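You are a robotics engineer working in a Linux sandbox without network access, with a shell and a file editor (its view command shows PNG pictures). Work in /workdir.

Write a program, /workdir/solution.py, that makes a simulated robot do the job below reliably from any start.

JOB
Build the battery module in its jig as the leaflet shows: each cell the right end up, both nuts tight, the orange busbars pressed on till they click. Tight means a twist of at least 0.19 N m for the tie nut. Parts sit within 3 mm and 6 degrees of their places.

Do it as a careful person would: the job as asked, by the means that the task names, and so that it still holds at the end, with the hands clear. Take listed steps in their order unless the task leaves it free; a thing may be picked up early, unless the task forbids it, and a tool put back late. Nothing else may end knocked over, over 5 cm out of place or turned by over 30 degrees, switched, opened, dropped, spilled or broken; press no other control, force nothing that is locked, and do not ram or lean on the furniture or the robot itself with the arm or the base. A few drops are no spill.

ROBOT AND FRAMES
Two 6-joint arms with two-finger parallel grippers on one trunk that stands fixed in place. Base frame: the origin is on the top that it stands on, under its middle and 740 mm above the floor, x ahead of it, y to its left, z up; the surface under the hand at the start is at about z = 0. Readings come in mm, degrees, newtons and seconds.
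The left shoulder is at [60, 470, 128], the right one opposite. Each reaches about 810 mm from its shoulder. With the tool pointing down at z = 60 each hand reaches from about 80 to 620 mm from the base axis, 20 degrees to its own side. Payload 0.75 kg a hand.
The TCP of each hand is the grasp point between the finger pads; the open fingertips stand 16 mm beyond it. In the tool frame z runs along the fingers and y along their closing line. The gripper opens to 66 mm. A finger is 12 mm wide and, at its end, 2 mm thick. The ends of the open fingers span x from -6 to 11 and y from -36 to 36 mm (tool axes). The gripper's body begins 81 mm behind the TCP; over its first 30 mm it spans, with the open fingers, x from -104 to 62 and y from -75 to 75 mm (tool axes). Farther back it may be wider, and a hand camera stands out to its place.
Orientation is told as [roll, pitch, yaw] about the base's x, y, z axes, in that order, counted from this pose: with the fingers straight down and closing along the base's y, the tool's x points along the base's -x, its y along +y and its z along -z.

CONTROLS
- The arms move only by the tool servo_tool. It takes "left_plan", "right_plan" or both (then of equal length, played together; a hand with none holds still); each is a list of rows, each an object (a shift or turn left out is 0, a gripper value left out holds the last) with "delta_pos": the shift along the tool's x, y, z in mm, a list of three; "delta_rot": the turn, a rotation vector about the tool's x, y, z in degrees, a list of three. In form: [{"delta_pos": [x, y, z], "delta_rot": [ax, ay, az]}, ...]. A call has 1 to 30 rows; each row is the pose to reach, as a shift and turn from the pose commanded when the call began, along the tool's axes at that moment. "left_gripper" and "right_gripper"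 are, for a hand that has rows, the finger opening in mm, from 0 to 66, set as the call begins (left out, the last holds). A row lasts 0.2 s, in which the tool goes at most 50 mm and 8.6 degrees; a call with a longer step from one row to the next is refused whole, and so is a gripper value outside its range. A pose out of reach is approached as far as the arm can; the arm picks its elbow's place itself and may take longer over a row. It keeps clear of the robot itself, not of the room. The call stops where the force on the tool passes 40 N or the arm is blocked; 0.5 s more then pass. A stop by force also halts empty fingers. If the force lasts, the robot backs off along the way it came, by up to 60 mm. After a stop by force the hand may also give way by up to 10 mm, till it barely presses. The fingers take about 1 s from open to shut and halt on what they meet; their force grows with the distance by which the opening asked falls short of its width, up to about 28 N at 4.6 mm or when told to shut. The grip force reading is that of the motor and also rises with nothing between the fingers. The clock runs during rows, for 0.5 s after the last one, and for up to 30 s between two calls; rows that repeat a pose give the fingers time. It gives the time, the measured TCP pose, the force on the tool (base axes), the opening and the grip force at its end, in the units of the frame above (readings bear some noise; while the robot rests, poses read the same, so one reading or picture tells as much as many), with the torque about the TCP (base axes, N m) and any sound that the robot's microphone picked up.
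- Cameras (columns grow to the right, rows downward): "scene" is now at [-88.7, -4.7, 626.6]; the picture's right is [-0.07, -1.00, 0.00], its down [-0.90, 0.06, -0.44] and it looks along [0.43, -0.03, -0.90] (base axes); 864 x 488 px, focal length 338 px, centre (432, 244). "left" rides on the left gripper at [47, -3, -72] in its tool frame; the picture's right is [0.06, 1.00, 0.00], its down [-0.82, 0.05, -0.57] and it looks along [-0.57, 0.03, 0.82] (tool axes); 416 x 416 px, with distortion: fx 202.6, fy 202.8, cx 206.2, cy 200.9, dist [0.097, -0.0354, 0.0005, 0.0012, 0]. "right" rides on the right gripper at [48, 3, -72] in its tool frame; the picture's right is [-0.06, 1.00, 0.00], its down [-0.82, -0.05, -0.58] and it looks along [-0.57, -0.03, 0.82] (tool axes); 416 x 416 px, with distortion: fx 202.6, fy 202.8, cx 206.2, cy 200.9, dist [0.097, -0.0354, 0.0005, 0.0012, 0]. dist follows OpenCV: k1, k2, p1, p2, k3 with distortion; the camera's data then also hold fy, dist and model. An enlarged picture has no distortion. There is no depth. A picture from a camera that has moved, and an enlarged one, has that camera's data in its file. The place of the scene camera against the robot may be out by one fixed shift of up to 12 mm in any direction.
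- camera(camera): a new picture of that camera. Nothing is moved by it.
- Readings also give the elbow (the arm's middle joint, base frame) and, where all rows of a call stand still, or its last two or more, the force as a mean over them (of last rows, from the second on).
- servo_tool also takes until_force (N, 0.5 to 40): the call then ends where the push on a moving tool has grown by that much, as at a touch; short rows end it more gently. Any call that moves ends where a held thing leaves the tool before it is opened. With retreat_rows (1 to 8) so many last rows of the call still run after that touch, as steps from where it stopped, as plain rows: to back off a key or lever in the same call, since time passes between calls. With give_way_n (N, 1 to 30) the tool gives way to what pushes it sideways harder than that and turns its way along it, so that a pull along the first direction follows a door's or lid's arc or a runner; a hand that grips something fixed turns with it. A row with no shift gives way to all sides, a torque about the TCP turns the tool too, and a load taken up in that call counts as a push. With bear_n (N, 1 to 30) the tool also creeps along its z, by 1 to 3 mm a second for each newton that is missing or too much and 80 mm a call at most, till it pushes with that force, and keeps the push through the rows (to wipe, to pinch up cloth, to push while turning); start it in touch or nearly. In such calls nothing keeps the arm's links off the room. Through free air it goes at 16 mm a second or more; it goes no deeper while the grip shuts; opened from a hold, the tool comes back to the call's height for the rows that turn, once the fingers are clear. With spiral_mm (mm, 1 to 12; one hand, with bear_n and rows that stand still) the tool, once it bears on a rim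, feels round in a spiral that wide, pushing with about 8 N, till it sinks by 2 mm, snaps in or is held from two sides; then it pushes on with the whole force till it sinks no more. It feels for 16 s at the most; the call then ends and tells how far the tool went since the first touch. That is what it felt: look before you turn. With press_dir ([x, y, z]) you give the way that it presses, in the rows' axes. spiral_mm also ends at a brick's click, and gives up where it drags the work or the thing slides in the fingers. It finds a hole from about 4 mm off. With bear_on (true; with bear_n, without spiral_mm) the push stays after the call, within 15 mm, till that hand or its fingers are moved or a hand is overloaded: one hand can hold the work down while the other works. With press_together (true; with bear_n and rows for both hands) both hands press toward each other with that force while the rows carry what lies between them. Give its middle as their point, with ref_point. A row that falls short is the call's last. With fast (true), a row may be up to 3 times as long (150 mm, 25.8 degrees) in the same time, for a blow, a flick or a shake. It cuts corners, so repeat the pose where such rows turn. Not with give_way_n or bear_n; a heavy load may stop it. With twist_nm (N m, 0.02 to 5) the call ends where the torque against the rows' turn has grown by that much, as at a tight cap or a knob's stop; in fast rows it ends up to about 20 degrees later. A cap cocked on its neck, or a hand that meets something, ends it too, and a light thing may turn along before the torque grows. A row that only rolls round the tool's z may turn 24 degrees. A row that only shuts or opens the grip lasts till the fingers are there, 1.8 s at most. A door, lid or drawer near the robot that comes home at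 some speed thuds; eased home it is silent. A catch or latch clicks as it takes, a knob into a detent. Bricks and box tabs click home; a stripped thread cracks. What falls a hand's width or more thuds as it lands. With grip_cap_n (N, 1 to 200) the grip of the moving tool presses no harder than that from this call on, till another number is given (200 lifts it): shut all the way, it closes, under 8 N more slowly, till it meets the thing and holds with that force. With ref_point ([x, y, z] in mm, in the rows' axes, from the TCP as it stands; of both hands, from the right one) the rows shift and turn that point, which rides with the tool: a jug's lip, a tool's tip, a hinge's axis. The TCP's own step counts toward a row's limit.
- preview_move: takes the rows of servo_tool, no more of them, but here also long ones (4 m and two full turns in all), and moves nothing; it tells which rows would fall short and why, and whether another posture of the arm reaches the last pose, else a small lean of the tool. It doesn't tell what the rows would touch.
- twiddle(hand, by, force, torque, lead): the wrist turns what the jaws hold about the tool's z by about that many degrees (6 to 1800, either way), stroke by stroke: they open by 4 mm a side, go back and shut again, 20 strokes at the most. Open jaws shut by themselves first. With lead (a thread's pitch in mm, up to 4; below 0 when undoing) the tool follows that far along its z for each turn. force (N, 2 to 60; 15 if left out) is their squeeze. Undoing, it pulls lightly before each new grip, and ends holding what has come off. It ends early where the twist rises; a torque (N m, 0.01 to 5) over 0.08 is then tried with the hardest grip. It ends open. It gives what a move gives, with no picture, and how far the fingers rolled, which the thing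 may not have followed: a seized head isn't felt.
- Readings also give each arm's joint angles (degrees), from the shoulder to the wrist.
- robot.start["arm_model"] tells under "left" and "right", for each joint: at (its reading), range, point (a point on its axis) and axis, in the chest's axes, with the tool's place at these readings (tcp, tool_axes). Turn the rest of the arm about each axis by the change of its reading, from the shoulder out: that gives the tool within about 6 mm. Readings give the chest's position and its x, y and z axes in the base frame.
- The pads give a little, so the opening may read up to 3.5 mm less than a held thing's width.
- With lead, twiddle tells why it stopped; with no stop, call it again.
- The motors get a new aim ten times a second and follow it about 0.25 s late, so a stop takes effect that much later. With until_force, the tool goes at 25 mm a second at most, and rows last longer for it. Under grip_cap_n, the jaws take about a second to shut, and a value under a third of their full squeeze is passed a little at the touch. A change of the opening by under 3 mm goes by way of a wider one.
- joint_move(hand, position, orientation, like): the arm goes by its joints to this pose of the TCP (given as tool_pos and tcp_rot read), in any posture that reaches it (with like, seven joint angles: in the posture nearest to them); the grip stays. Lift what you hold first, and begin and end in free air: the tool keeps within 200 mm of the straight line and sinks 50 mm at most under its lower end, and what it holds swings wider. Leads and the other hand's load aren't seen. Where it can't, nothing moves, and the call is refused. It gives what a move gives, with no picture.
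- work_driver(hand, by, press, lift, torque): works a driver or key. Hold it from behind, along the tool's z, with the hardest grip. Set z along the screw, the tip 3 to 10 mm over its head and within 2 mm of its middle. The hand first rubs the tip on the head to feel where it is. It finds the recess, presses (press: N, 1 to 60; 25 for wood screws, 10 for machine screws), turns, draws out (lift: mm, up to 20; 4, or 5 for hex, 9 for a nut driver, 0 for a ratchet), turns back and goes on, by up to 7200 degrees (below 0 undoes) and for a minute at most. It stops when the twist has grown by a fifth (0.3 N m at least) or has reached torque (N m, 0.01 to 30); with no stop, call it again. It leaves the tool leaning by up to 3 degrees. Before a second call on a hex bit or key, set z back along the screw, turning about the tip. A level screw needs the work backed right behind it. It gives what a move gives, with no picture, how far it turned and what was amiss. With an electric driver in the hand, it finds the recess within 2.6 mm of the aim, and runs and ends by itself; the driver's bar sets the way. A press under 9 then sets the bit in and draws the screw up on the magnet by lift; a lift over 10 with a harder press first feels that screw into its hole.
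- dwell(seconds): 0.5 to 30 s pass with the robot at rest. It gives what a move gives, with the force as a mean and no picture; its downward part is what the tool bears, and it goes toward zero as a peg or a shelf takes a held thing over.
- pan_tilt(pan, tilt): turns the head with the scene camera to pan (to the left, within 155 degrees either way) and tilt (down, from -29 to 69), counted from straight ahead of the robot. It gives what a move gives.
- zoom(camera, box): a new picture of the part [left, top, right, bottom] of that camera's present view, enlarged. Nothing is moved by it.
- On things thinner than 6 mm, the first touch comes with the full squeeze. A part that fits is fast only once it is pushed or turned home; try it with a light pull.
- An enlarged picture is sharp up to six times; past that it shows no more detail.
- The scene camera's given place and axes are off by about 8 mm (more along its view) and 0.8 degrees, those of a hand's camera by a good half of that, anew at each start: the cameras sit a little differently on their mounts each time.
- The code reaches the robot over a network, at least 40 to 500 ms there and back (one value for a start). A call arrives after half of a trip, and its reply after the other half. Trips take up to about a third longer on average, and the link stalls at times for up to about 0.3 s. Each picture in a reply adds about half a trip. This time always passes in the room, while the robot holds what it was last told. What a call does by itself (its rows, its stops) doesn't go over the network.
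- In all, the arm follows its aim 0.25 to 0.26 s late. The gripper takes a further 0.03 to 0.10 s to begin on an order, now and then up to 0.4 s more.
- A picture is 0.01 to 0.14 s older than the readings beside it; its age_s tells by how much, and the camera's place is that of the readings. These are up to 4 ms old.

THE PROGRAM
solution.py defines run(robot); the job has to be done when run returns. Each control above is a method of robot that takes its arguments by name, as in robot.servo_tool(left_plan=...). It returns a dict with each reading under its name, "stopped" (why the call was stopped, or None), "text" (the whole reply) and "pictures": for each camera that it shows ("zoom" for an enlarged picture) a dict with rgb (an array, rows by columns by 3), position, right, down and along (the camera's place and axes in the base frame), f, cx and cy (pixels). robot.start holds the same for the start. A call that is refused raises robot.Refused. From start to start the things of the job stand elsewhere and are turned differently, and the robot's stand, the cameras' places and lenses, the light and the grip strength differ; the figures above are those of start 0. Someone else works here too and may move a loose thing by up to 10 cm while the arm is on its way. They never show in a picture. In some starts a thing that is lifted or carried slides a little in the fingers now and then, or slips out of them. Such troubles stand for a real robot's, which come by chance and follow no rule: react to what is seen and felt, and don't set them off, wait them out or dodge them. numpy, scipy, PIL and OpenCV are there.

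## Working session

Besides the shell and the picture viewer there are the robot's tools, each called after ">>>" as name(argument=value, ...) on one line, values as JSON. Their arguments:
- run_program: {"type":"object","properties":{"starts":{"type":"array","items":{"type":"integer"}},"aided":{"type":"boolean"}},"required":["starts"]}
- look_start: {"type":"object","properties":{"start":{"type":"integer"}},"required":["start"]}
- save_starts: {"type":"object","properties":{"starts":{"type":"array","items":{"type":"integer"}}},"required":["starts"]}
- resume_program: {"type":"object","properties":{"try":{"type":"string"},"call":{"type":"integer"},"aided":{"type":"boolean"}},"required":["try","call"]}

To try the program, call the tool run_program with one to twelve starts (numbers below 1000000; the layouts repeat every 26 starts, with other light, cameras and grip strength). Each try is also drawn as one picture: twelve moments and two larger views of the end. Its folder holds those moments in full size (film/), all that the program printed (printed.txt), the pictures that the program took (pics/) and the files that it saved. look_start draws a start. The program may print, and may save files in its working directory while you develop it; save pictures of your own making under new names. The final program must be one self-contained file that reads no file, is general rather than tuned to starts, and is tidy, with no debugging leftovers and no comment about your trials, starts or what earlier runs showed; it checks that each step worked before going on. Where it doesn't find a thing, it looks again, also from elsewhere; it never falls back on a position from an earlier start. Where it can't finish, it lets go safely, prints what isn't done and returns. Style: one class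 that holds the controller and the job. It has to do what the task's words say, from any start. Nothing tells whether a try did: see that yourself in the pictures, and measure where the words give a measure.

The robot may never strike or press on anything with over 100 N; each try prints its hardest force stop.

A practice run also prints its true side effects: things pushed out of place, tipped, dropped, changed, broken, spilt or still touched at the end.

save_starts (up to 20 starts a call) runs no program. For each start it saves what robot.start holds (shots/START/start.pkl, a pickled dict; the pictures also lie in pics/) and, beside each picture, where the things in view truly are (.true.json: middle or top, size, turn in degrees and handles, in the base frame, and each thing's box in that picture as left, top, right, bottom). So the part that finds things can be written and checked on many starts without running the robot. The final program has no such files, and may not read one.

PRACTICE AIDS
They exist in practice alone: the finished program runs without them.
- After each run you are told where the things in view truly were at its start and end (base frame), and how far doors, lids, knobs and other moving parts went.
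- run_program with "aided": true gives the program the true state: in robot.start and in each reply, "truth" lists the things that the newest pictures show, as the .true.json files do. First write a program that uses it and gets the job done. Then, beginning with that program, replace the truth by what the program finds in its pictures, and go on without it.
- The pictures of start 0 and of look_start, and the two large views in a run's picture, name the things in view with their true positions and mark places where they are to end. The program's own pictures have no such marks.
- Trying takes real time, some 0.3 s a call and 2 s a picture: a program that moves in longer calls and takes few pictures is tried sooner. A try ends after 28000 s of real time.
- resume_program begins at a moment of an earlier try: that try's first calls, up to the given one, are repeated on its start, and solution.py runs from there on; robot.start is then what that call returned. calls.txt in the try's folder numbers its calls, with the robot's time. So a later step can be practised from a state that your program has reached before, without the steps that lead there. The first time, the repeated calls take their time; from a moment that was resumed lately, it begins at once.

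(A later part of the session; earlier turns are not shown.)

```bash
cd /workdir; cat src/e_core.py; cat src/d_kin.py
```

```text
class Assembler:
    """Estimates where everything is, steers the arms and does the job."""

    def __init__(self, robot):
        self.robot = robot
        self.bodies, self.cov = [], np.zeros((0, 0))
        self.head = self.add_body('scene')
        self.arms = [self.add_arm(name, side) for name, side in (('left', 1), ('right', -1))]
        self.parts, self.spare, self.doubted, self.tried = [], [], [], []
        self.todo, self.built, self.placed, self.clicked = list(LEAFLET), {}, None, False
        self.stand = self.add_body('stand')
        for camera in [self.head] + [arm.camera for arm in self.arms]:
            camera.lens = make_view(robot.start['pictures'][camera.kind])
        self.take_in(robot.start)

    # ------------------------------------------------------------ the filter
    # A body has a pose T in its parent's frame and six entries in the filter: a shift and a turn.

    def add_body(self, kind, parent=None, T=None, doubt=np.zeros(6)):
        size = len(self.cov)
        body = Record(kind=kind, slot=slice(size, size + 6), shape=MODELS.get(kind), arm=None, floor=-99.0)
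        self.bodies.append(body)
        self.cov = np.pad(self.cov, (0, 6))
        self.put(body, parent, np.eye(4) if T is None else T, doubt)
        return body

    def add_arm(self, name, side):
        start = self.robot.start
        chain = make_chain(start['arm_model'][name], start['chest position'], LEAN_BACK if side > 0 else 60.0)
        arm = Record(name=name, side=side, chain=chain, q=chain.rest, aim=chain.rest, load=None, opening=None,
                     parked=False, stopped=True,
                     lag=LAG.copy(), lag_cov=np.array([np.diag(doubt ** 2) for doubt in LAG_DOUBT]), offsets=np.zeros(6))
        arm.sense = np.sign(chain.axes[5] @ chain.tool[:3, 2])  # of the last joint, about the tool's z
        arm.base = self.add_body('base', doubt=[1.0, 1.0, 1.0, 0.1, 0.1, 0.1])
        arm.joints = self.add_body('joints', arm.base, doubt=np.full(6, 1.5))
        arm.joints.arm = arm
        arm.tool = self.add_body('tool', arm.joints, doubt=WOBBLE)
        arm.fingers = self.add_body('fingers', arm.tool)
        mount = inv(read_pose(start, name)) @ camera_pose(start['pictures'][name])
        arm.camera = self.add_body(name, arm.tool, mount, [4.5, 4.5, 5.0, 0.6, 0.6, 0.6])
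        return arm

    def put(self, body, parent, T, doubt):
        """Forgets what was known about a body's pose and begins anew."""
        body.parent, body.T = parent, T
        self.cov[body.slot] = self.cov[:, body.slot] = 0.0
        self.loosen(body, doubt)

    def loosen(self, body, doubt, pivot=None):
        """The body may have moved by so much, turning about a point of its parent's frame or about its origin."""
        rates = np.eye(6) if pivot is None else lever(body.T[:3, 3] - pivot)
        self.cov[body.slot, body.slot] += rates @ np.diag(np.square(doubt)) @ rates.T

    def locate(self, body):
        """A body's pose in the base frame, and its step for each entry of the filter."""
        if body is None:
            return np.eye(4), np.zeros((6, len(self.cov)))
        outer, rates = self.locate(body.parent)
        inner, own = forward(body.arm.chain, body.arm.q + body.arm.offsets) if body.arm else (body.T, np.eye(6))
        T = outer @ inner
        rates = lever(T[:3, 3] - outer[:3, 3]) @ rates
        rates[:, body.slot] += turned(outer[:3, :3]) @ own
        return T, rates

    def where(self, body):
        return self.locate(body)[0]

    def between(self, frame, body):
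        """Like locate, but in the frame of another body."""
        (A, by_frame), (B, by_body) = self.locate(frame), self.locate(body)
        return inv(A) @ B, turned(A[:3, :3].T) @ (by_body - lever(B[:3, 3] - A[:3, 3]) @ by_frame)

    def hand_over(self, body, parent):
        """From now on the body moves with another parent."""
        T, rates = self.between(parent, body)
        change = np.eye(len(self.cov))
        change[body.slot] = rates
        body.parent, body.T, self.cov = parent, T, change @ self.cov @ change.T

    def correct(self, rates, information, pull, noise):
        """Takes in a measurement of six values that change with the filter's entries at these rates."""
        shared = self.cov @ rates.T
        gain = shared @ np.linalg.inv(np.eye(6) + information @ (rates @ shared + noise))
        self.cov = self.cov - gain @ information @ shared.T
        self.cov = (self.cov + self.cov.T) / 2
        for body, step in zip(self.bodies, (gain @ pull).reshape(-1, 6)):
            if body.arm:
                body.arm.offsets = body.arm.offsets + step
            else:
                body.T = nudge(body.T, step)

    def moved_to(self, arm, T, near):
        """Notes a reading of the tool's pose; the part of its error that depends on the posture fades."""
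        q = inverse(arm.chain, T, near)
        step = gap(T, forward(arm.chain, arm.q)[0])
        keep = np.exp(-(norm(step[:3]) + 2 * norm(step[3:])) / WOBBLE_RANGE)
        arm.q, arm.tool.T = q, nudge(np.eye(4), keep * gap(arm.tool.T, np.eye(4)))
        self.cov[arm.tool.slot] *= keep
        self.cov[:, arm.tool.slot] *= keep
        self.loosen(arm.tool, WOBBLE * np.sqrt(1 - keep ** 2))

    # ------------------------------------------------------------ seeing

    def picture(self, camera, points=None):
        """A view from a camera, enlarged around the given points of the base frame."""
        box = [0, 0, *camera.lens.size.tolist()]
        if points is not None:
            box = frame_around(camera.lens, apply(inv(self.where(camera)), points), 5.0 if camera is self.head else 2.0)
        view = make_view(self.robot.zoom(camera=camera.kind, box=box)['pictures']['zoom'])
        view.camera = camera
        return view

    def in_sight(self, view, body, points):
        """Which of a body's points are in a view, with nothing else that is known in front of them."""
        camera, points = self.where(view.camera), apply(self.where(body), points)
        shown = in_picture(view, apply(inv(camera), points)) & (points[:, 2] > body.floor)
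        for other in self.parts + [arm.fingers for arm in self.arms]:
            if other is not body and shown.any():
                inward = inv(self.where(other))
                eye, ends = apply(inward, camera[:3, 3]), apply(inward, points[shown])
                if other.kind == body.kind == 'busbar':  # an edge does not show against the same colour either
                    ends = 2 * ends - eye
                shown[shown] = ~hidden(other.shape, eye, ends, 1.0)
        return shown

    def has_marks(self, view, body, T):
        """Whether a body that lies at T in the camera's axes has its colours at the right ends."""
        for points, red in body.shape.marks:
            points = points[self.in_sight(view, body, points) & ~hidden(body.shape, inv(T)[:3, 3], points, -0.6)]
            if len(points) > 3 and looks_red(view, apply(T, points)) != red:
                return False
        return True

    def fit(self, view, body, within=None):
        """Looks for a body where it is expected in a view, or only within so many mm (across the view) and degrees."""
        expected, rates = self.between(view.camera, body)
        samples = facing(body.shape, inv(expected)[:3, 3])
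        shown = self.in_sight(view, body, samples[0])
        if body.kind == 'plate' and body.parent and body.parent is view.camera.parent:  # seen end-on
            shown &= abs(samples[1][:, 0]) > 0.7
        samples = [column[shown] for column in samples]
        if samples[4].sum() < 14:
            return None
        noise = np.diag(np.square([0.1 + 0.0005 * norm(expected[:3, 3])] * 3 + [0.1] * 3))
        depth = np.outer(expected[:3, 3], expected[:3, 3])
        noise[:3, :3] += depth * (0.003 * (view.camera is self.head)) ** 2
        if body.kind == 'plate' and body.parent and body.parent.kind == 'tool':
            blind = [0, 9, 0, 9, 0, 9] if view.camera is self.head else [16, 0, 16, 0, 16, 0]  # side-on or end-on
            noise += turned(expected[:3, :3]) @ np.diag(blind) @ turned(expected[:3, :3]).T
        cov = rates @ self.cov @ rates.T + noise
        if within:
            cov = np.linalg.inv(np.linalg.inv(cov) + (np.eye(6) - np.pad(depth / depth.trace(), (0, 3))) / within ** 2)
        fit = fit_pose(view, samples, expected, cov, body.shape.bevel)
        fit.rates, fit.noise = rates, noise
        fit.good = fit.share > LEAST_SHARE and fit.surprise < 5.5 and self.has_marks(view, body, nudge(expected, fit.step))
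        self.note_match(view, body, samples, expected, fit, fit.good)  #dev
        return fit

    def match(self, view, body, within=None):
        """Takes in what a view shows of a body: True if seen, False if not there, None if out of sight."""
        fit = self.fit(view, body, within)
        if fit and fit.good:
            self.correct(fit.rates, fit.information, fit.pull, fit.noise)
        return fit and fit.good

    def around(self, part, margin=15.0):
        corners = part.shape.corners
        return apply(self.where(part), box(*np.c_[corners.min(0) - margin, corners.max(0) + margin]))

    def inspect(self, camera, part, points):
        """Whether a picture around some points shows a part; whatever else is near is matched too."""
        near = [other for other in self.parts if other is not part and other.kind != 'leaflet'
                and norm(self.where(other)[:3, 3] - points.mean(0)) < 170]
        landmarks = []
        if camera is self.head:
            self.loosen(camera, [1.5, 1.5, 1.5, 0.1, 0.1, 0.1])
            landmarks = [other for other in near if other.kind in ('jig', 'lower')]
        view = self.picture(camera, points)
        order = landmarks + [part] + [other for other in near if other not in landmarks]
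        return [self.match(view, body) for body in order][len(landmarks)]

    # ------------------------------------------------------------ moving

    def take_in(self, reply):
        self.reply = reply
        self.clicked |= any(word in reply['text'].partition('heard')[2] for word in ('snap', 'click'))
        for arm in self.arms:
            self.moved_to(arm, read_pose(reply, arm.name), np.array(reply[arm.name + '_joint angles'])[JOINTS])
            opening = reply[arm.name + '_grip_width']
            if arm.opening is None or abs(opening - arm.opening) > 0.2:
                arm.opening, arm.fingers.shape = opening, finger_model(opening)

    def call(self, control, **arguments):
        self.take_in(getattr(self.robot, control)(**arguments))
        return self.reply

    def as_read(self, arm, goal):
        """The pose that the arm reads when its tool truly is at the goal."""
        inner = inv(arm.base.T) @ goal @ inv(arm.tool.T)
        chain = Record(**{**vars(arm.chain), 'rest': arm.chain.rest - arm.offsets})
        return chain, inner

    def set_aim(self, arm):
        """Gives the arm a known aim again, about where it stands; rows count from the aim."""
        aim = self.lead(arm, arm.q, np.zeros(6)).clip(arm.chain.low, arm.chain.high)
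        T = forward(arm.chain, aim)[0]
        angles = Rotation.from_matrix(T[:3, :3] @ DOWN).as_euler('xyz', degrees=True)
        self.call('joint_move', hand=arm.name, position=T[:3, 3].tolist(), orientation=angles.tolist(),
                  like=np.insert(arm.q, 2, 0.0).tolist())
        arm.aim, arm.stopped = aim, False

    def play(self, arm, aims, opening=None):
        """Sends joint aims as rows; False if the arm was stopped on the way."""
        poses = within_steps(arm.chain, [arm.aim] + aims)
        start = forward(arm.chain, arm.aim)[0]
        grip = {} if opening is None else {arm.name + '_gripper': float(opening)}
        for first in range(0, len(poses), 20):
            steps = [gap(inv(start) @ T, np.eye(4)) for T in poses[first:first + 20]]
            if not self.servo(arm, [row(step[:3], step[3:]) for step in steps], **grip):
                return False
            start = start @ nudge(np.eye(4), steps[-1])
        arm.aim = aims[-1]
        return True

    def servo(self, arm, rows, **options):
        """One call of rows; after a stop, the arm's aim is where it stands."""
        stopped = self.call('servo_tool', **{arm.name + '_plan': rows}, **options)['stopped']
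        if stopped:
            arm.aim, arm.stopped = arm.q, True
        return not stopped

    def roll(self, arm, angle, **options):
        """Turns the tool about its z with the last joint alone; False if it was stopped."""
        aim, count = arm.aim + arm.sense * angle * np.eye(6)[5], int(abs(angle) / 20) + 1
        rows = [row(turn=angle * min(k / count, 1.0) * Z) for k in range(1, count + 2)]
        done = self.servo(arm, rows, **options)
        arm.aim = aim if done else arm.aim
        return done

    def lag_terms(self, arm, q, ways):
        return lag_terms(arm.chain, q, ways, KINDS[arm.load.kind].mass if arm.load else 0.0)

    def lead(self, arm, q, ways):
        """The aim at which joints that move these ways come to rest at q."""
        return q + (self.lag_terms(arm, q, ways) * arm.lag).sum(1)

    def follow(self, arm, path, opening=None, free=True):
        """Leads each joint along a path by as much as it trails; free moves also teach how much that is."""
        start, steps, arm.parked = arm.q, np.diff([arm.q] + path, axis=0), False
        ways = np.clip(steps * len(path) / 0.08, -1, 1)
        aims = [self.lead(arm, q, way) for q, way in zip([start] + path, [ways[0], *ways])]
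        done = self.play(arm, aims + aims[-1:], opening)
        self.note_move(arm, start, path[-1], ways[-1], free)  #dev
        if free and (not done or abs(path[-1] - arm.q).max() > 6):
            arm.stopped = True
            raise RuntimeError(f'the {arm.name} arm did not get where it was sent')
        if free:
            terms = self.lag_terms(arm, arm.q, ways[-1])
            for lag, cov, term, miss in zip(arm.lag, arm.lag_cov, terms, path[-1] - arm.q):
                cov[0, 0] += 0.05 ** 2
                gain = cov @ term / (term @ cov @ term + 0.18 ** 2) * abs(term[2])
                lag += gain * np.clip(miss, -1.0, 1.0)
                cov -= np.outer(gain, term @ cov)

    def move(self, arm, goal, pace=20.0, free=True):
        """A straight move of the tool; one that is not free may touch something."""
        chain, inner = self.as_read(arm, goal)
        self.follow(arm, straight(chain, arm.q, inner, pace), free=free)

    def lift(self, arm, height):
        """Up and out of touch."""
        self.move(arm, raised(self.where(arm.tool), height), 8.0, free=False)

    def settle(self, arm, goal, points, tolerance):
        """Moves again until some points of the tool's frame are where the goal has them."""
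        for _ in range(8):
            miss = apply(self.where(arm.tool), points) - apply(goal, points)
            if np.linalg.norm(miss * (1, 1, 0.35), axis=1).max() < tolerance:
                return
            self.move(arm, goal)

    def travel(self, arm, goal, opening=None):
        """Up, across above everything on the table, and down."""
        if arm.stopped:
            self.set_aim(arm)
        chain, inner = self.as_read(arm, goal)
        load = [apply(arm.load.T, arm.load.shape.corners)] if arm.load else []
        points = np.vstack([arm.fingers.shape.corners] + load)

        def above(T):
            return raised(T, max(0.0, CLEAR_HEIGHT - apply(T, points)[:, 2].min()))
        up = straight(chain, arm.q, above(forward(chain, arm.q)[0]), 25.0)
        over = posture(chain, above(inner))
        self.follow(arm, up + swing(chain, up[-1], over, points) + straight(chain, over, inner, 20.0), opening)

    def grip(self, arm, opening):
        self.play(arm, [arm.aim] * (5 if opening == 0 else 3), opening)

    def park(self, but=None):
        for arm in self.arms:
            if arm is not but and not arm.parked:
                self.travel(arm, hand_pose((330, 440 * arm.side, 230), 180))
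                arm.parked = True


# ---------------------------------------------------------------- the arms

JOINTS = [0, 1, 3, 4, 5, 6]  # the entries of a joint reading that move
# How far each joint trails its aim, to begin with, by the terms of lag_terms; and how unsure that is.
LAG = np.array([[0, 0, 0.16, 0], [0.09, 0.18, 0.21, 0.1], [0, 0.1, 0.15, 0.05], [0, 0, 0.17, 0], [0, 0, 0.2, 0], [0, 0, 0.2, 0]])
LAG_DOUBT = np.array([[0.05, 0, 0.05, 0], [0.3, 0.05, 0.1, 0.03], [0.3, 0.1, 0.1, 0.03], [0.05, 0.3, 0.05, 0], [0.1, 0.5, 0.05, 0], [0.05, 0, 0.05, 0]])
LEAN_BACK = 14.0  # of the left upper arm, which has a wall behind it
LEAST_BEND = 22.0  # of the elbow
PAD = np.array([2.5, 0.0, 10.0])  # where the fingers hold, in the tool's frame
WOBBLE = np.array([0.7, 0.7, 0.7, 0.25, 0.25, 0.25])  # the part of the tool's error that changes with the posture
WOBBLE_RANGE = 250.0  # over so long a move it changes
CLEAR_HEIGHT = 125.0  # above everything that stands on the table
AWKWARD = 14.0  # a strain from which on a small part is first brought nearer
TRIES = 6
LEAST_SHARE = 0.5  # of a body's edges that a picture has to show


def make_chain(description, chest, lean_back):
    def column(key):
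        return np.array(description[key], float)[JOINTS]
    low, high = column('range').T + [[3.0], [-3.0]]
    low[1:3] = -lean_back, LEAST_BEND
    axes = Rotation.from_matrix(np.array(description['tool_axes']).T).as_matrix()
    return Record(rest=column('at'), low=low, high=high, points=column('point') + chest,
                  axes=column('axis') / np.linalg.norm(column('axis'), axis=1, keepdims=True),
                  tool=pose(np.add(description['tcp'], chest), axes))


def forward(chain, q):
    """The tool's pose at these joint angles, and its step for a degree of each joint."""
    T, points, axes = np.eye(4), [], []
    for point, axis, angle in zip(chain.points, chain.axes, q - chain.rest):
        points.append(apply(T, point))
        axes.append(T[:3, :3] @ axis)
        R = rot(axis * angle)
        T = T @ pose(point - R @ point, R)
    T = T @ chain.tool
    return T, np.c_[np.cross(axes, T[:3, 3] - points) * RAD, axes].T


def lag_terms(chain, q, ways, mass):
    """What a joint's lag is made of: a constant, the weight it bears, and friction, which grows with that weight."""
    T, rates = forward(chain, q)
    weight = sum(share * (lever(-back * T[:3, 2]) @ rates)[2] for share, back in ((0.3, 200), (1.0, 110), (mass, 0)))
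    weight = weight / (100 * RAD) - 1.2 * np.sin((q[1] + 11.3) * RAD) * (np.arange(6) == 1)
    return np.c_[np.ones(6), weight, ways, ways * abs(weight)]


def inverse(chain, goal, q):
    """Joint angles near q that bring the tool as near to the goal as the joints' ranges let it come."""
    for _ in range(25):
        T, rates = forward(chain, q)
        miss, free = gap(goal, T), np.ones(6, bool)
        for _ in range(2):
            step = np.linalg.solve((rates * free).T @ (rates * free) + 1e-3 * np.eye(6), (rates * free).T @ miss)
            free &= ~((q <= chain.low) & (step < 0) | (q >= chain.high) & (step > 0))
        q = np.clip(q + step / max(1.0, abs(step).max() / 15), chain.low, chain.high)
        if abs(step).max() < 2e-3:
            break
    return q


def posture(chain, goal):
    """Joint angles for a goal, with the elbow up and the wrist not flipped."""
    q = np.array([0.0, 15.0, 80.0, 0.0, 85.0, 0.0])
    now, wanted = (heading(apply(T, -200 * Z) - chain.points[0]) for T in (forward(chain, q)[0], goal))
    q[0] = wrap(wanted - now) * chain.axes[0, 2]
    T, rates = forward(chain, q)
    q[5] = wrap(heading(goal[:3, 1]) - heading(T[:3, 1])) * rates[5, 5]
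    return inverse(chain, goal, np.clip(q, chain.low, chain.high))


def straight(chain, q, goal, pace):
    """Joint angles along a straight move, `pace` mm apart at most."""
    start = forward(chain, q)[0]
    step, path = gap(goal, start), [q]
    count = int(max(norm(step[:3]) / pace, norm(step[3:]) / 4)) + 1
    for share in np.arange(1, count + 1) / count:
        path.append(inverse(chain, nudge(start, share * step), path[-1]))
    return path[1:]


def swing(chain, start, end, underside):
    """Joint angles along a free move on which the points `underside` sink no lower than at its ends."""
    def lowest(T):
        return apply(T, underside)[:, 2].min()
    A, B = forward(chain, start)[0], forward(chain, end)[0]
    count = int(max(norm(A[:3, 3] - B[:3, 3]) / 30, abs(end - start).max() / 6)) + 1
    path = []
    for share in np.arange(1, count + 1) / count:
        q = start + share * (end - start)
        T = forward(chain, q)[0]
        path.append(inverse(chain, raised(T, (1 - share) * lowest(A) + share * lowest(B) - lowest(T)), q))
    return path


def within_steps(chain, aims):
    """The tool's poses for a list of joint aims, with more put in where a row would be too long."""
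    poses = [forward(chain, aims[0])[0]]
    for before, after in zip(aims, aims[1:]):
        step = gap(forward(chain, after)[0], poses[-1])
        count = int(max(norm(step[:3]) / 46, norm(step[3:]) / 8)) + 1
        poses += [forward(chain, before + (after - before) * k / count)[0] for k in range(1, count + 1)]
    return poses[1:]


def read_pose(reply, name):
    axes = Rotation.from_euler('xyz', reply[name + '_tcp_rot'], degrees=True).as_matrix() @ DOWN
    return pose(reply[name + '_tool_pos'], axes)


def row(shift=(0, 0, 0), turn=(0, 0, 0)):
    return {'delta_pos': [float(v) for v in shift], 'delta_rot': [float(v) for v in turn]}


def hand_pose(at, yaw, tilt=0.0):
    """The tool at a point with its camera toward yaw; a tilt leans the wrist toward that side."""
    return pose(at, rot((yaw + 180) * Z) @ DOWN @ rot(-tilt * Y))


def grip_pose(kind, side, tilt=0.0, shift=0.0):
    """The tool in the frame of a part that it holds.  A nut has to be on the tool's own axis."""
    return pose(yaw=side) @ hand_pose((shift, 0, KINDS[kind].pad), 0, tilt) @ pose(-PAD * (kind != 'nut', 1, 1))


def is_small(part):
    return np.ptp(part.shape.corners[:, 0]) < 60


HAND = np.array([(x, y, -81.0) for x in (-104, -80, -55, -30, 0, 30, 62) for y in (-75, -50, -25, 0, 25, 50, 75)]
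                + [(x, y, -60.0) for x in (35, 62) for y in (-15, 15)]
                + [(x, y, -38.0) for x in (-27, 33) for y in (-60, 60)]
                + [(x, y, z) for x in (-45, 45) for y in (-45, 45) for z in (-130.0, -180.0, -230.0)])
```

```bash
cd /workdir; cat src/a_geom.py src/b_vision.py src/b2_fit.py; cat devtail.py x2.py; cat build.sh
```

```text
"""Builds the battery module in its jig, in the leaflet's order.

Every part has a model of its edges.  One Kalman filter holds the poses of the parts and the errors
of the arms and cameras, and each picture corrects it by matching those edges.  The arms are steered
joint by joint, with a lead that takes up their friction.  Lengths are in mm, angles in degrees.
"""
from collections import Counter
from types import SimpleNamespace as Record

import cv2
import numpy as np
from scipy.spatial import ConvexHull
from scipy.spatial.transform import Rotation

X, Y, Z = np.eye(3)
DOWN = np.diag([-1.0, 1.0, -1.0])  # the tool's axes at roll = pitch = yaw = 0
RAD = np.pi / 180


# ---------------------------------------------------------------- poses (4 x 4 matrices)

def norm(v):
    return float(np.linalg.norm(v))


def skew(v):
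    return np.array([[0, -v[2], v[1]], [v[2], 0, -v[0]], [-v[1], v[0], 0.0]])


def rot(vector):
    angle = norm(vector)
    K = skew(vector) / max(angle, 1e-12)
    return np.eye(3) + np.sin(angle * RAD) * K + (1 - np.cos(angle * RAD)) * K @ K


def pose(at=(0, 0, 0), axes=None, yaw=0.0):
    T = np.eye(4)
    T[:3, :3] = rot(yaw * Z) if axes is None else axes
    T[:3, 3] = at
    return T


def inv(T):
    return pose(-T[:3, :3].T @ T[:3, 3], T[:3, :3].T)


def apply(T, points):
    return np.asarray(points, float) @ T[:3, :3].T + T[:3, 3]


def nudge(T, step):
    """T shifted by step[:3] and turned about its own origin by step[3:], in the outer axes."""
    return pose(T[:3, 3] + step[:3], rot(step[3:]) @ T[:3, :3])


def gap(A, B):
    """The step that nudges B onto A."""
    turn = Rotation.from_matrix(A[:3, :3] @ B[:3, :3].T).as_rotvec(degrees=True)
    return np.r_[A[:3, 3] - B[:3, 3], turn]


def lever(arm):
    """Turns a step about one point into the same step about a point that lies `arm` further."""
    L = np.eye(6)
    L[:3, 3:] = -skew(arm) * RAD
    return L


def turned(R):
    """Turns a step into other axes."""
    return np.kron(np.eye(2), R)


def raised(T, height):
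    return pose(T[:3, 3] + height * Z, T[:3, :3])


def heading(v):
    return float(np.degrees(np.arctan2(v[1], v[0])))


def wrap(angle):
    return (angle + 180.0) % 360.0 - 180.0


def lean(T):
    """The angle between the z axis of T and the upright."""
    return float(np.degrees(np.arccos(np.clip(T[2, 2], -1, 1))))


# ---------------------------------------------------------------- edge models
# A row of a model: point, direction, own side, the face's normal, the other face's normal (only for
# an edge that counts as an outline), tint, the least cosine at which the face can be seen, and whether
# the edge is sure to show.

LIGHT, DARK, RED, WARM, GREEN = range(5)  # what an edge's own side has more of


def edge_rows(points, along, inward, face, other, tint, least=0.12):
    n = len(points)
    vectors = [np.broadcast_to(v, (n, 3)) for v in (points, along, inward, face, other)]
    return np.hstack(vectors + [np.tile([tint, least, 1.0], (n, 1))])


def faint(rows):
    return np.c_[rows[:, :17], np.zeros(len(rows))]


def line(a, b, inward, face, tint, other=(0, 0, 0), step=3.0):
    a, b = np.array(a, float), np.array(b, float)
    n = max(2, round(norm(b - a) / step))
    return edge_rows(a + np.outer((np.arange(n) + 0.5) / n, b - a), (b - a) / norm(b - a), inward, face, other, tint)


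def ring(centre, r, tint, n=20, face=Z, rim=False, least=0.12, own=-1):
    """The edge of a disc, or with no face that of a flank; as a rim, it counts only where it is an outline."""
    a = np.arange(n) * 2 * np.pi / n
    out = np.c_[np.cos(a), np.sin(a), 0 * a]
    face = out if face is None else face
    return edge_rows(np.array(centre) + r * out, np.cross(Z, out), own * out, face, out * rim, tint, least)


def top(x, y, z, tint, sides='xXyY', step=3.0):
    """The edges of a rectangle that faces up; x and X name its low and high side in x."""
    ends = {'x': ((x[0], y[0]), (x[0], y[1]), X), 'X': ((x[1], y[0]), (x[1], y[1]), -X),
            'y': ((x[0], y[0]), (x[1], y[0]), Y), 'Y': ((x[0], y[1]), (x[1], y[1]), -Y)}
    return np.vstack([line((*a, z), (*b, z), inward, Z, tint, step=step) for a, b, inward in map(ends.get, sides)])


def outline(x, y, z, tint, skip='', step=3.0):
    """The outline of a box, without the edges of the faces named in skip."""
    span, axes, names, rows = (x, y, z), np.eye(3), ('xX', 'yY', 'zZ'), []
    for k, i, j in ((0, 1, 2), (1, 2, 0), (2, 0, 1)):
        for a, b in ((0, 0), (0, 1), (1, 0), (1, 1)):
            if names[i][a] not in skip and names[j][b] not in skip:
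                ends = [axes[i] * span[i][a] + axes[j] * span[j][b] + axes[k] * end for end in span[k]]
                one, two = axes[i] * (2 * a - 1), axes[j] * (2 * b - 1)
                rows.append(line(*ends, -(one + two), one, tint, two, step))
    return np.vstack(rows)


def box(x, y, z):
    return np.array([(a, b, c) for a in x for b in y for c in z], float)


def cylinder(x, r, z):
    return np.array([(x + r * np.cos(a), r * np.sin(a), c) for a in np.arange(12) * np.pi / 6 for c in z])


def model(edges, solids, flanks=(), marks=(), bevel=0.15):
    """Edges, convex solids (as corners), flanks of upright cylinders as (x, radius, heights, tint),
    and marks that tell its ends apart, as (points, whether they are red)."""
    return Record(rows=np.vstack(edges), flanks=flanks, marks=marks, bevel=bevel, corners=np.vstack(solids),
                  planes=[np.unique(ConvexHull(s).equations.round(5), axis=0) for s in solids])


def hidden(shape, eye, points, grow):
    """Which points lie behind the shape's solids (grown by so many mm), seen from the eye."""
    result = np.zeros(len(points), bool)
    for planes in shape.planes:
        rate = (points - eye) @ planes[:, :3].T
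        t = (grow - planes[:, :3] @ eye - planes[:, 3]) / np.where(abs(rate) < 1e-9, 1e-9, rate)
        result |= np.where(rate < 0, t, 0.0).max(1) < np.where(rate >= 0, t, 1.0).min(1)
    return result


def depth_in(shape, points):
    """How deep each point lies in the shape's solids; below zero outside them."""
    return np.max([-(points @ planes[:, :3].T + planes[:, 3]).max(1) for planes in shape.planes], axis=0)


def facing(shape, eye):
    """Point, direction, own side, tint and sureness of the edge samples that the shape shows to the eye."""
    rows = shape.rows
    sight = eye - rows[:, :3]
    sight /= np.linalg.norm(sight, axis=1, keepdims=True)
    one, two = (sight * rows[:, 9:12]).sum(1), (sight * rows[:, 12:15]).sum(1)
    is_outline = (one * two < 0) & (np.minimum(abs(one), abs(two)) > 0.03)
    found = [rows[np.where(rows[:, 12:15].any(1), is_outline, one > rows[:, 16])]]
    for x, r, heights, tint in shape.flanks:
        away = eye[:2] - (x, 0)
        for side in (-1, 1) if norm(away) > 1.8 * r else ():
            out = rot((heading(away) + side * np.arccos(r / norm(away)) / RAD) * Z)[:, 0]
            found.append(faint(edge_rows(x * X + r * out + np.outer(heights, Z), Z, -out, out, 0.0, tint)))
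    rows = np.vstack(found)
    rows = rows[(rows[:, 16] > 0.5) | ~hidden(shape, eye, rows[:, :3], -0.6)]
    return rows[:, :3], rows[:, 3:6], rows[:, 6:9], rows[:, 15].astype(int), rows[:, 17] > 0


# ---------------------------------------------------------------- pictures

def tints(rgb):
    """How light, dark, red, warm and green the colours are."""
    r, g, b = rgb[..., 0], rgb[..., 1], rgb[..., 2]
    total = r + g + b + 30.0
    light = np.log(total)
    return np.stack([light, -light, 2.5 * (r - g) / total, 2.5 * (r - b) / total, 2.0 * (2 * g - r - b) / total], -1)


def camera_pose(picture):
    axes = np.array([picture[k] for k in ('right', 'down', 'along')], float).T
    return pose(picture['position'], Rotation.from_matrix(axes).as_matrix())


def make_view(picture):
    """A picture without distortion, made ready for matching."""
    rgb = cv2.GaussianBlur(picture['rgb'].astype(np.float32), (0, 0), 0.6)
    return Record(rgb=rgb, tints=tints(rgb), size=np.array(rgb.shape[1::-1]), f=picture['f'],
                  centre=np.array([picture['cx'], picture['cy']]) - 0.5, told=camera_pose(picture))


def project(view, points):
    """Pixels of points that are given in the camera's axes."""
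    return points[..., :2] / np.maximum(points[..., 2:], 1.0) * view.f + view.centre


def in_picture(view, points, margin=3):
    pixels = project(view, points)
    return (points[..., 2] > 10) & (pixels > margin).all(-1) & (pixels < view.size - 1 - margin).all(-1)


def looks_red(view, points):
    u = np.clip(np.rint(project(view, points)).astype(int), 0, view.size - 1)
    return np.median(view.tints[u[:, 1], u[:, 0], RED]) > 0.35


def frame_around(view, points, most):
    """A box of the view's own shape around points in the camera's axes, enlarging by `most` at the most."""
    pixels = np.clip(project(view, points), 0, view.size)
    low, high = pixels.min(0), pixels.max(0)
    size = view.size * np.clip(((high - low) / view.size).max(), 1 / most, 1.0)
    corner = np.clip((low + high - size) / 2, 0, view.size - size)
    return [int(v) for v in np.r_[corner, corner + size]]


def edge_normals(view, points, along, inward):
    """Unit normals of edges in the picture, pointing to their own side."""
    pixels = project(view, points)
    step = project(view, points + 0.1 * along) - pixels
    normals = step[:, ::-1] * (1, -1) / (np.linalg.norm(step, axis=1, keepdims=True) + 1e-12)
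    return normals * np.sign(((project(view, points + 0.1 * inward) - pixels) * normals).sum(1))[:, None]


def contrast(view, pixels, normals, tint, width):
    """For each set of pixels, how clearly the picture has the expected edges there."""
    def tint_at(spots):
        u = np.clip(np.rint(spots).astype(int), 0, view.size - 1)
        return view.tints[u[..., 1], u[..., 0], tint]
    return np.clip(tint_at(pixels + width * normals) - tint_at(pixels - width * normals), -0.1, 0.3).mean(-1)


def find_edges(view, pixels, normals, tint, reach):
    """Offsets of the three clearest fitting edges along each normal (nan where there is none)."""
    def colours(spots):
        u = spots.astype(np.float32)
        return cv2.remap(view.rgb, u[..., 0], u[..., 1], cv2.INTER_LINEAR, borderMode=cv2.BORDER_REPLICATE)
    steps = np.arange(-reach - 3.0, reach + 3.1, 0.5)
    spots = pixels[:, None] + normals[:, None] * steps[None, :, None]
    side = normals[:, None, ::-1] * (0.8, -0.8)
    rgb = (colours(spots) + colours(spots + side) + colours(spots - side)) / 3
    own = np.take_along_axis(tints(rgb), tint[:, None, None], 2)[..., 0]
    rise = own[:, 6:] - own[:, :-6]
    peak = np.zeros_like(rise, bool)
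    peak[:, 1:-1] = (rise[:, 1:-1] >= rise[:, :-2]) & (rise[:, 1:-1] > rise[:, 2:])
    score = np.where(peak & (rise > 0.08), rise, 0.0)
    best = np.argsort(-score, axis=1)[:, :3]
    strength = np.take_along_axis(score, best, 1)
    # The exact place is where the colour itself changes fastest.
    rows = np.arange(len(pixels))[:, None]
    swing = rgb[rows, best + 6] - rgb[rows, best]
    near = np.clip(best[..., None] + np.arange(-1, 8), 1, len(steps) - 2)
    slope = ((rgb[rows[..., None], near + 1] - rgb[rows[..., None], near - 1]) * swing[:, :, None]).sum(3)
    weight = np.maximum(slope - 0.5 * slope.max(2, keepdims=True), 0.0) + 1e-9
    return np.where(strength > 0.3 * strength[:, :1], (weight * steps[near]).sum(2) / weight.sum(2), np.nan)


def search_table(view, camera, shape, level, area, yaws, grid=2.0):
    """Places where a shape may stand at a level within an area, best first, as (score, pose)."""
    rows = shape.rows[(abs(shape.rows[:, 5]) < 0.1) & (shape.rows[:, 11] + shape.rows[:, 14] > 0.5) & (shape.rows[:, 17] > 0)]
    rows = rows[np.linspace(0, len(rows) - 1, min(len(rows), 110)).astype(int)]
    pad = int(np.linalg.norm(rows[:, :2], axis=1).max() / grid) + 2
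    xs, ys = (np.arange(low - pad * grid, high + pad * grid, grid) for low, high in area)
    nx, ny = len(xs) - 2 * pad, len(ys) - 2 * pad
    layers, slopes = {}, {}

    def slope(height, tint, sector):
        if (height, tint) not in layers:
            points = apply(inv(camera), np.stack(np.meshgrid(xs, ys, [level + height], indexing='ij'), -1)[:, :, 0])
            u = project(view, points).astype(np.float32)
            smooth = cv2.GaussianBlur(view.tints[..., tint], (0, 0), max(0.3, 0.4 * grid * view.f / camera[2, 3]))
            flat = cv2.remap(smooth, u[..., 0], u[..., 1], cv2.INTER_LINEAR, borderMode=cv2.BORDER_REPLICATE)
            layers[height, tint] = np.float32(np.gradient(flat)) * 2 * in_picture(view, points)
        if (height, tint, sector) not in slopes:
            gx, gy = layers[height, tint]
            c, s = np.float32(np.cos(sector * np.pi / 8)), np.float32(np.sin(sector * np.pi / 8))
            slopes[height, tint, sector] = np.clip(c * gx + s * gy - 0.5 * abs(s * gx - c * gy), -0.05, 0.25)
        return slopes[height, tint, sector]

    best, best_yaw = np.full((nx, ny), -1.0, np.float32), np.zeros((nx, ny))
    for yaw in yaws:
        R, score = rot(yaw * Z), np.zeros((nx, ny), np.float32)
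        for row in rows:
            i, j = np.rint((R @ row[:3])[:2] / grid).astype(int) + pad
            score += slope(round(row[2]), int(row[15]), round(heading(R @ row[6:9]) / 22.5) % 16)[i:i + nx, j:j + ny]
        best_yaw[score > best] = yaw
        best = np.maximum(best, score)
    peaks = np.argwhere(best == cv2.dilate(best, np.ones((9, 9), np.uint8)))
    peaks = peaks[np.argsort(-best[tuple(peaks.T)])[:24]]
    return [(best[i, j] / len(rows) / 0.25, pose((xs[i + pad], ys[j + pad], level), yaw=best_yaw[i, j]))
            for i, j in peaks]


def pixel_rates(view, points, origin):
    """How the pixels of a body's points move with a step of the body about its origin."""
    x, y, z = points.T
    by_point = view.f / z[:, None, None] * np.stack([np.c_[z / z, 0 * z, -x / z], np.c_[0 * z, z / z, -y / z]], 1)
    return np.concatenate([by_point, np.cross((points - origin)[:, None], by_point) * RAD], 2)


def rough_step(view, samples, start, cov):
    """The likely step from start that lays the edges best onto the picture, by a narrowing random search."""
    points, along, inward, tint, _ = (part[::len(part) // 120 + 1] for part in samples)
    points, R = apply(start, points), start[:3, :3]
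    normals, pixels = edge_normals(view, points, along @ R.T, inward @ R.T), project(view, points)
    root = np.linalg.cholesky(cov)
    rates = pixel_rates(view, points, start[:3, 3]) @ root
    across = np.einsum('ni,nij->nj', normals, rates)
    power, axes = np.linalg.eigh(across.T @ across / len(points))
    spread, rates = np.sqrt(np.maximum(power, 1e-9)), rates @ axes
    if spread.max() < 1.0:
        return np.zeros(6)
    random = np.random.default_rng(0)
    draws = 1.4 * random.normal(size=(4000 if spread.max() > 5 else 800, 6)) * np.minimum(spread / 3, 1)
    draws[0] = 0
    for width in (4.0, 3.0, 2.5, 2.0, 1.5)[0 if spread.max() > 5 else 2:]:
        moved = pixels + (draws @ rates.reshape(-1, 6).T).reshape(len(draws), -1, 2)
        best = draws[np.argsort(0.001 * (draws ** 2).sum(1) - contrast(view, moved, normals, tint, width))[:30]]
        jitter = random.normal(size=(900, 6)) * np.minimum(0.5 * width / spread, 0.5)
        draws = np.vstack([best, np.repeat(best, 30, axis=0) + jitter])
    return root @ axes @ best[0]


def fit_pose(view, samples, start, cov, bevel):
    """Fits a body's pose in the camera's axes, given its expected pose and that pose's covariance.

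    Gives the step from start, what the picture alone says about that step (information and pull), and
    the share of the sure edge samples that found their edge.  As the light on its bevels makes a body look
    a little fatter or thinner, a common offset of its edges is fitted too.
    """
    points, along, inward, tint, sure = samples
    step, stiffness = rough_step(view, samples, start, cov), np.linalg.inv(cov)
    tolerance = max(1.0, 0.35 * view.f / np.median(apply(start, points)[:, 2]))
    swell = 0.0
    for reach in tolerance * np.array([4.0, 3.0, 2.0, 2.0]):
        T = nudge(start, step)
        seen, R = apply(T, points), T[:3, :3]
        normals = edge_normals(view, seen, along @ R.T, inward @ R.T)
        rates = np.einsum('ni,nij->nj', normals, pixel_rates(view, seen, T[:3, 3]))
        by_swell = view.f / seen[:, 2]
        offsets = np.nan_to_num(find_edges(view, project(view, seen), normals, tint, reach), nan=99.0)
        offsets += (rates @ step)[:, None]
        for _ in range(4):
            misses = offsets - (rates @ step + by_swell * swell)[:, None]
            nearest = np.arange(len(misses)), abs(misses).argmin(1)
            miss, offset = misses[nearest], offsets[nearest]
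            weight = np.maximum(1 - (miss / reach) ** 2, 0) ** 2 * min(1.0, 80 / len(miss)) / (0.5 * tolerance) ** 2
            to_swell = weight * by_swell / (weight @ by_swell ** 2 + 1 / bevel ** 2)
            weighted = weight[:, None] * (rates - np.outer(by_swell, to_swell @ rates))
            information, pull = weighted.T @ rates, weighted.T @ offset
            step = np.linalg.solve(information + stiffness, pull)
            swell = to_swell @ (offset - rates @ step)
    hit, lengthwise = abs(miss) < tolerance, abs(along[:, 0]) > 0.7
    shares = [hit[group].mean() + 0.2 for group in (sure & lengthwise, sure & ~lengthwise) if group.sum() > 5]
    return Record(step=step, information=information, pull=pull, share=min([hit[sure].mean()] + shares),
                  surprise=np.sqrt(step @ stiffness @ step))


# ================= development wrapper (not part of the final program)
import pickle, os, time
np.set_printoptions(precision=2, suppress=True, linewidth=170)
class Tally:
    def __init__(s, robot): s.r = robot; s.n = 0; s.start = robot.start; s.Refused = robot.Refused; s.texts = open('replies.txt', 'w')
    def __getattr__(s, name):
        f = getattr(s.r, name)
        def g(**k):
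            s.n += 1; r = f(**k)
            if name not in ('zoom', 'camera'):
                extra = [l for l in r['text'].split('\n') if not l.startswith(('left_', 'right_', 'chest', 'head pan', 't:', 'left joints allow', 'right joints allow'))]
                if extra or r['stopped']: s.texts.write(f"{s.n} {name} {r['stopped']} {extra}\n"); s.texts.flush()
            return r
        return g
class Dev(Assembler):
    def __init__(s, robot):
        s.moves = []; s.views = []; s.log = open('log.txt', 'w'); s.cur = None; s.t0 = time.time(); os.makedirs('v', exist_ok=True)
        super().__init__(Tally(robot))
    def say(s, *a): print(f'[{s.robot.n}]', *a, file=s.log, flush=True)
    def note(s, *a): s.say('**', *a)
    def note_find(s, kind, grade, T, gs): s.say('found', kind, round(grade, 2), T[:3, 3], round(heading(T[:3, 0])))
    def picture(s, camera, points=None):
        s.flush(); view = super().picture(camera, points)
        s.cur = dict(n=s.robot.n, im=None, view=view, marks=[], cam=camera.kind, matches=[], q={a.name: a.q.copy() for a in s.arms},
                     load={a.name: a.load.kind if a.load else None for a in s.arms}, opening={a.name: a.opening for a in s.arms}, camT=s.where(camera))
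        return view
    def flush(s):
        c, s.cur = s.cur, None
        if c is None: return
        v = c.pop('view'); sc = 1.5 if c['cam'] != 'scene' else 1
        raw = np.clip(v.rgb[:, :, ::-1], 0, 255).astype(np.uint8)
        im = cv2.resize(raw, None, fx=sc, fy=sc, interpolation=cv2.INTER_CUBIC)
        for uv, col in c.pop('marks'):
            for u in uv:
                if np.all(np.abs(u) < 5000): cv2.circle(im, tuple(int(round(a)) for a in ((u + 0.5) * sc - 0.5) * 16), 12, col, -1, cv2.LINE_AA, 4)
        cv2.imwrite(f"v/{c['n']:04d}.jpg", im, [1, 85])
        c.update(f=v.f, centre=v.centre, told=v.told, im=cv2.imencode('.jpg', raw, [1, 96])[1]); s.views.append(c)
    def note_match(s, view, body, samples, expected, fit, found):
        T = nudge(expected, fit.step); R = s.where(view.camera)[:3, :3]
        s.say(f'   {view.camera.kind[0]} sees {body.kind}{body.slot.start // 6} {"ok" if found else "NO"} n={len(samples[0])} share={fit.share:.2f} surp={fit.surprise:.1f} step={turned(R) @ fit.step}')
        if s.cur and s.cur['view'] is view:
            s.cur['marks'].append((project(view, apply(T, samples[0])), (0, 255, 255) if found else (255, 0, 255)))
            s.cur['matches'].append(dict(kind=body.kind, id=body.slot.start // 6, found=found, T=T, expected=expected, info=fit.information, pull=fit.pull, share=fit.share, samples=samples, parent=body.parent.kind if body.parent else None))
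    def note_move(s, arm, start, goal, way, free):
        s.moves.append(dict(n=s.robot.n, arm=arm.name, start=start.copy(), goal=goal.copy(), q=arm.q.copy(), aim=arm.aim.copy(), way=way, free=free, load=arm.load.kind if arm.load else None,
                            force=np.r_[s.reply[arm.name + '_force'], s.reply[arm.name + '_moment']], lag=arm.lag.copy()))
        e = gap(forward(arm.chain, arm.q)[0], forward(arm.chain, goal)[0])
        s.say(f'{arm.name[0]} move {"" if free else "(contact) "}to {s.where(arm.tool)[:3, 3].round(1)} err={e} F={s.reply[arm.name + "_force"]} g={arm.opening} {s.reply["stopped"] or ""}')
    def state(s): return {k: v for k, v in vars(s).items() if k not in ('robot', 'log', 'moves', 'views', 'cur', 't0', 'reply')}
    def checkpoint(s, name):
        s.say('CHECKPOINT', name, f't={s.reply["t"]} real={time.time() - s.t0:.0f}')
        lenses = [(c, c.lens) for c in [s.head] + [a.camera for a in s.arms]]
        for c, l in lenses: c.lens = Record(size=l.size, f=l.f, centre=l.centre)
        pickle.dump((s.robot.n, s.state(), {k: v for k, v in s.reply.items() if k != 'pictures'}), open(f'cp_{name}.pkl', 'wb'))
    def finish(s):
        s.flush(); pickle.dump(dict(moves=s.moves, views=s.views, chains={a.name: a.chain for a in s.arms}), open('dev.pkl', 'wb'))
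        print(f'calls {s.robot.n} t={s.reply["t"]} real={time.time() - s.t0:.0f} cpu={time.process_time():.0f}')
def resumed(robot, path):
    s = Dev.__new__(Dev); n, state, s.reply = pickle.load(open(path, 'rb')); vars(s).update(state)
    s.moves = []; s.views = []; s.log = open('log.txt', 'w'); s.cur = None; s.t0 = time.time(); os.makedirs('v', exist_ok=True)
    s.robot = Tally(robot); s.robot.n = n
    for a in s.arms: a.fingers.shape = finger_model(a.opening)
    for b in s.bodies:
        if b.kind in MODELS: b.shape = MODELS[b.kind]
    return s
def run(robot):
    s = Dev(robot)
    try:
        s.build()
    finally:
        s.finish()
#!/bin/sh
# build.sh [tail files...] : concatenates the sources into solution.py
cd /workdir && cat src/a_geom.py src/b_vision.py src/b2_fit.py src/c_parts.py src/d_kin.py src/e_core.py src/f_job.py src/g_steps.py "$@" > solution.py && python -m py_compile solution.py
```

```bash
cd /workdir; ls; ls runs | tail -30; cat lg.sh st.py crop.py mont.py ed.py; python st.py 041
```

```text
__pycache__
build.sh
crop.py
dev.py
devtail.py
e1.py
e2.py
e3.py
ed.py
fd.py
fitdims.py
kin.py
lg.sh
lib.py
mont.py
nuts.pkl
old
pics
runs
shots
solution.py
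src
st.py
start0
t1.py
t10.py
t11.py
t12.py
t13.py
t14.py
t15.py
t16.py
t17.py
t18.py
t19.py
t2.pkl
t2.py
t20.py
t21.py
t22.py
t23.py
t24.py
t25.py
t26.py
t27.py
t28.py
t29.py
t3.py
t30.py
t31.py
t32.py
t33.py
t34.py
t35.py
t36.py
t4.py
t5.py
t6.py
t7.py
t8.py
t9.py
tools.py
vlog.py
x1.py
x2.py
x3.py
x4.py
x5.py
032_start6
033_start6
033_start7
033_start8
033_start9
034_start6
035_start6
036_start6
037_start1
037_start8
038_start3
038_start6
038_start8
038_start9
039_start2
039_start6
039_start8
039_start9
040_start2
040_start34
040_start8
040_start9
041_start52
041_start53
041_start54
041_start56
041_start60
041_start62
041_start63
041_start64
#!/bin/sh
# lg.sh run [from] [to] : compact log
f=$(ls -d /workdir/runs/$1* | head -1)/log.txt
awk -v a=${2:-0} -v b=${3:-99999} '{n=substr($1,2)+0; if(n>=a&&n<=b)print}' $f | cut -c1-175
# st.py run : per step, number of descents and the verified pose
import sys,glob,re
for f in sorted(glob.glob(f'runs/{sys.argv[1]}*/log.txt')):
    out=[]; tries=0; kind=''; first=None; notes=''
    for l in open(f):
        if '** choice' in l: kind=l.split()[3]; first=None
        m=re.search(r'\*\* (lowered|pressed) (\S+)',l)
        if m:
            first=first or m.group(2); tries+=m.group(2)==first
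        if 'MISHAP' in l: notes+='!'
        if 'verified' in l: v=l.split()[-2:]
        if 'CHECKPOINT' in l:
            out.append(f"{kind[:2]}{tries}{notes}" + (f"({v[0]},{v[1]})" if kind in('plate','lower','upper') or float(v[0])>2.5 or (float(v[1])>2.5 and kind!='nut') else '')); tries=0; notes=''
    print(f.split('/')[1],' '.join(out), kind+str(tries)+notes if notes else '')
# crop.py run cols size n:kind ... : enlarged raw crops around a matched part, with the fitted model
import pickle,sys,glob,cv2,numpy as np
from solution import *
run=glob.glob(f'runs/{sys.argv[1]}*')[0]; d=pickle.load(open(run+'/dev.pkl','rb')); V={v['n']:v for v in d['views']}
cols=int(sys.argv[2]); half=int(sys.argv[3]); ims=[]; S=480
for a in sys.argv[4:]:
    n,kind=a.split(':'); v=V[int(n)]; im=cv2.imdecode(v['im'],1); view=Record(f=v['f'],centre=v['centre'])
    ms=[m for m in v['matches'] if m['kind']==kind.rstrip('-')]; c=project(view,apply(ms[0]['T'],[0,0,8.]))
    k=S/(2*half); M=np.array([[k,0,S/2-k*c[0]],[0,k,S/2-k*c[1]]]); o=cv2.warpAffine(im,M,(S,S),flags=cv2.INTER_CUBIC)
    o=np.clip(255*(o/255.)**0.75,0,255).astype(np.uint8)
    for m in v['matches'] if not kind.endswith('-') else []:
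        P=m['samples'][0]
        if m['kind']=='lower': P=np.vstack([P]+[ring((x,0,z),3,0,12)[:,:3] for x in STUDS for z in (79,93)])
        for u in project(view,apply(m['T'],P))@M[:,:2].T+M[:,2]:
            if abs(u).max()<3000: cv2.circle(o,tuple(int(t) for t in u*16),16,(0,255,255) if m['found'] else (255,0,255),-1,cv2.LINE_AA,4)
    cv2.putText(o,a,(3,14),0,.5,(0,255,255),1); ims.append(o)
while len(ims)%cols: ims.append(ims[0]*0)
cv2.imwrite('pics/m.png',np.vstack([np.hstack(ims[i:i+cols]) for i in range(0,len(ims),cols)]))
import sys,cv2,numpy as np,glob
# usage: mont.py cols scale files...
cols=int(sys.argv[1]); sc=float(sys.argv[2]); fs=sys.argv[3:]
ims=[]
for f in fs:
    im=cv2.imread(f); im=cv2.resize(im,None,fx=sc,fy=sc,interpolation=cv2.INTER_AREA if sc<1 else cv2.INTER_CUBIC)
    cv2.putText(im,f.split('/')[-1][:-4],(3,13),0,0.45,(0,255,255),1); ims.append(im)
h=max(i.shape[0] for i in ims); w=max(i.shape[1] for i in ims)
rows=(len(ims)+cols-1)//cols
m=np.zeros((rows*h,cols*w,3),np.uint8)
for k,i in enumerate(ims): m[k//cols*h:k//cols*h+i.shape[0],k%cols*w:k%cols*w+i.shape[1]]=i
cv2.imwrite('/workdir/pics/m.png',m)
def sub(f,a,b):
    f='/workdir/'+(f if '.' in f else 'src/'+f+'.py'); s=open(f).read(); assert s.count(a)>=1,(f,a); open(f,'w').write(s.replace(a,b))
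def between(f,a,b,new):
    f='/workdir/'+(f if '.' in f else 'src/'+f+'.py'); s=open(f).read(); i=s.index(a); j=s.index(b,i) if b else len(s); open(f,'w').write(s[:i]+new+s[j:])
041_start52 lo1!(0.3,0.9) mi1(3.0,-1.1) mi1 mi1 mi1 mi1 mi1 pl1 pl1 pl1 pl1 pl1 pl1 pl1(1.1,0.8) up12!(2.2,2.6) nu1 nu1 bu1 bu1 bu1 
041_start53 lo1(0.4,0.3) mi1 mi1 mi1(3.4,1.6) mi1 mi1 mi1 pl2 pl1 pl1 pl2 pl1 pl2 pl1(0.7,0.3) up2(1.7,2.6) nu1 nu1 bu1 bu1 bu1! 
041_start54 lo1(0.5,0.3) mi1 mi1 mi1 mi1 mi1 mi1(2.7,1.4) pl1 pl1 pl1 pl1 pl1 pl1 pl1(0.9,0.0) up2(0.5,1.2) nu1 nu1 bu4 bu1 bu1 
041_start56 lo1(1.1,0.7) mi1 mi1 mi1 mi1 mi1(4.2,2.3) mi1 pl1 pl1 pl1(3.2,0.2) pl1 pl1 pl1 pl1(2.2,-1.0) up1(0.9,0.8) nu1 nu1 bu1 bu1 bu1 
041_start60 lo1(0.6,0.6) mi1 mi1 mi1 mi1 mi1 mi1 pl1 pl1! pl1 pl1 pl1 pl1 pl1(1.3,-0.5) up1(0.6,0.9) nu1 nu1 bu1 bu1 bu1 
041_start62 lo1(0.3,0.6) mi1 mi1 mi1(3.5,2.9) mi1 mi1 mi1 pl1 pl1 pl1 pl1 pl1 pl1(0.4,2.6) pl1(2.0,1.6) upper2!!!!!!
041_start63 lo1(0.5,0.4) mi1 mi1 mi1 mi1 mi1 mi1 pl1 pl3 pl1 pl1 pl1 pl1 pl1(1.3,-0.8) up1(0.3,0.4) nu1! nu1 bu1 bu1 bu1 
041_start64 lo1(0.6,0.4) mi1 mi1 mi1 mi1 mi1 mi1 pl1 pl1 pl1 pl1 pl1 pl1 pl1(2.4,0.4) up3(0.4,0.7) nu1 nu1 bu1 bu1 bu1 
```

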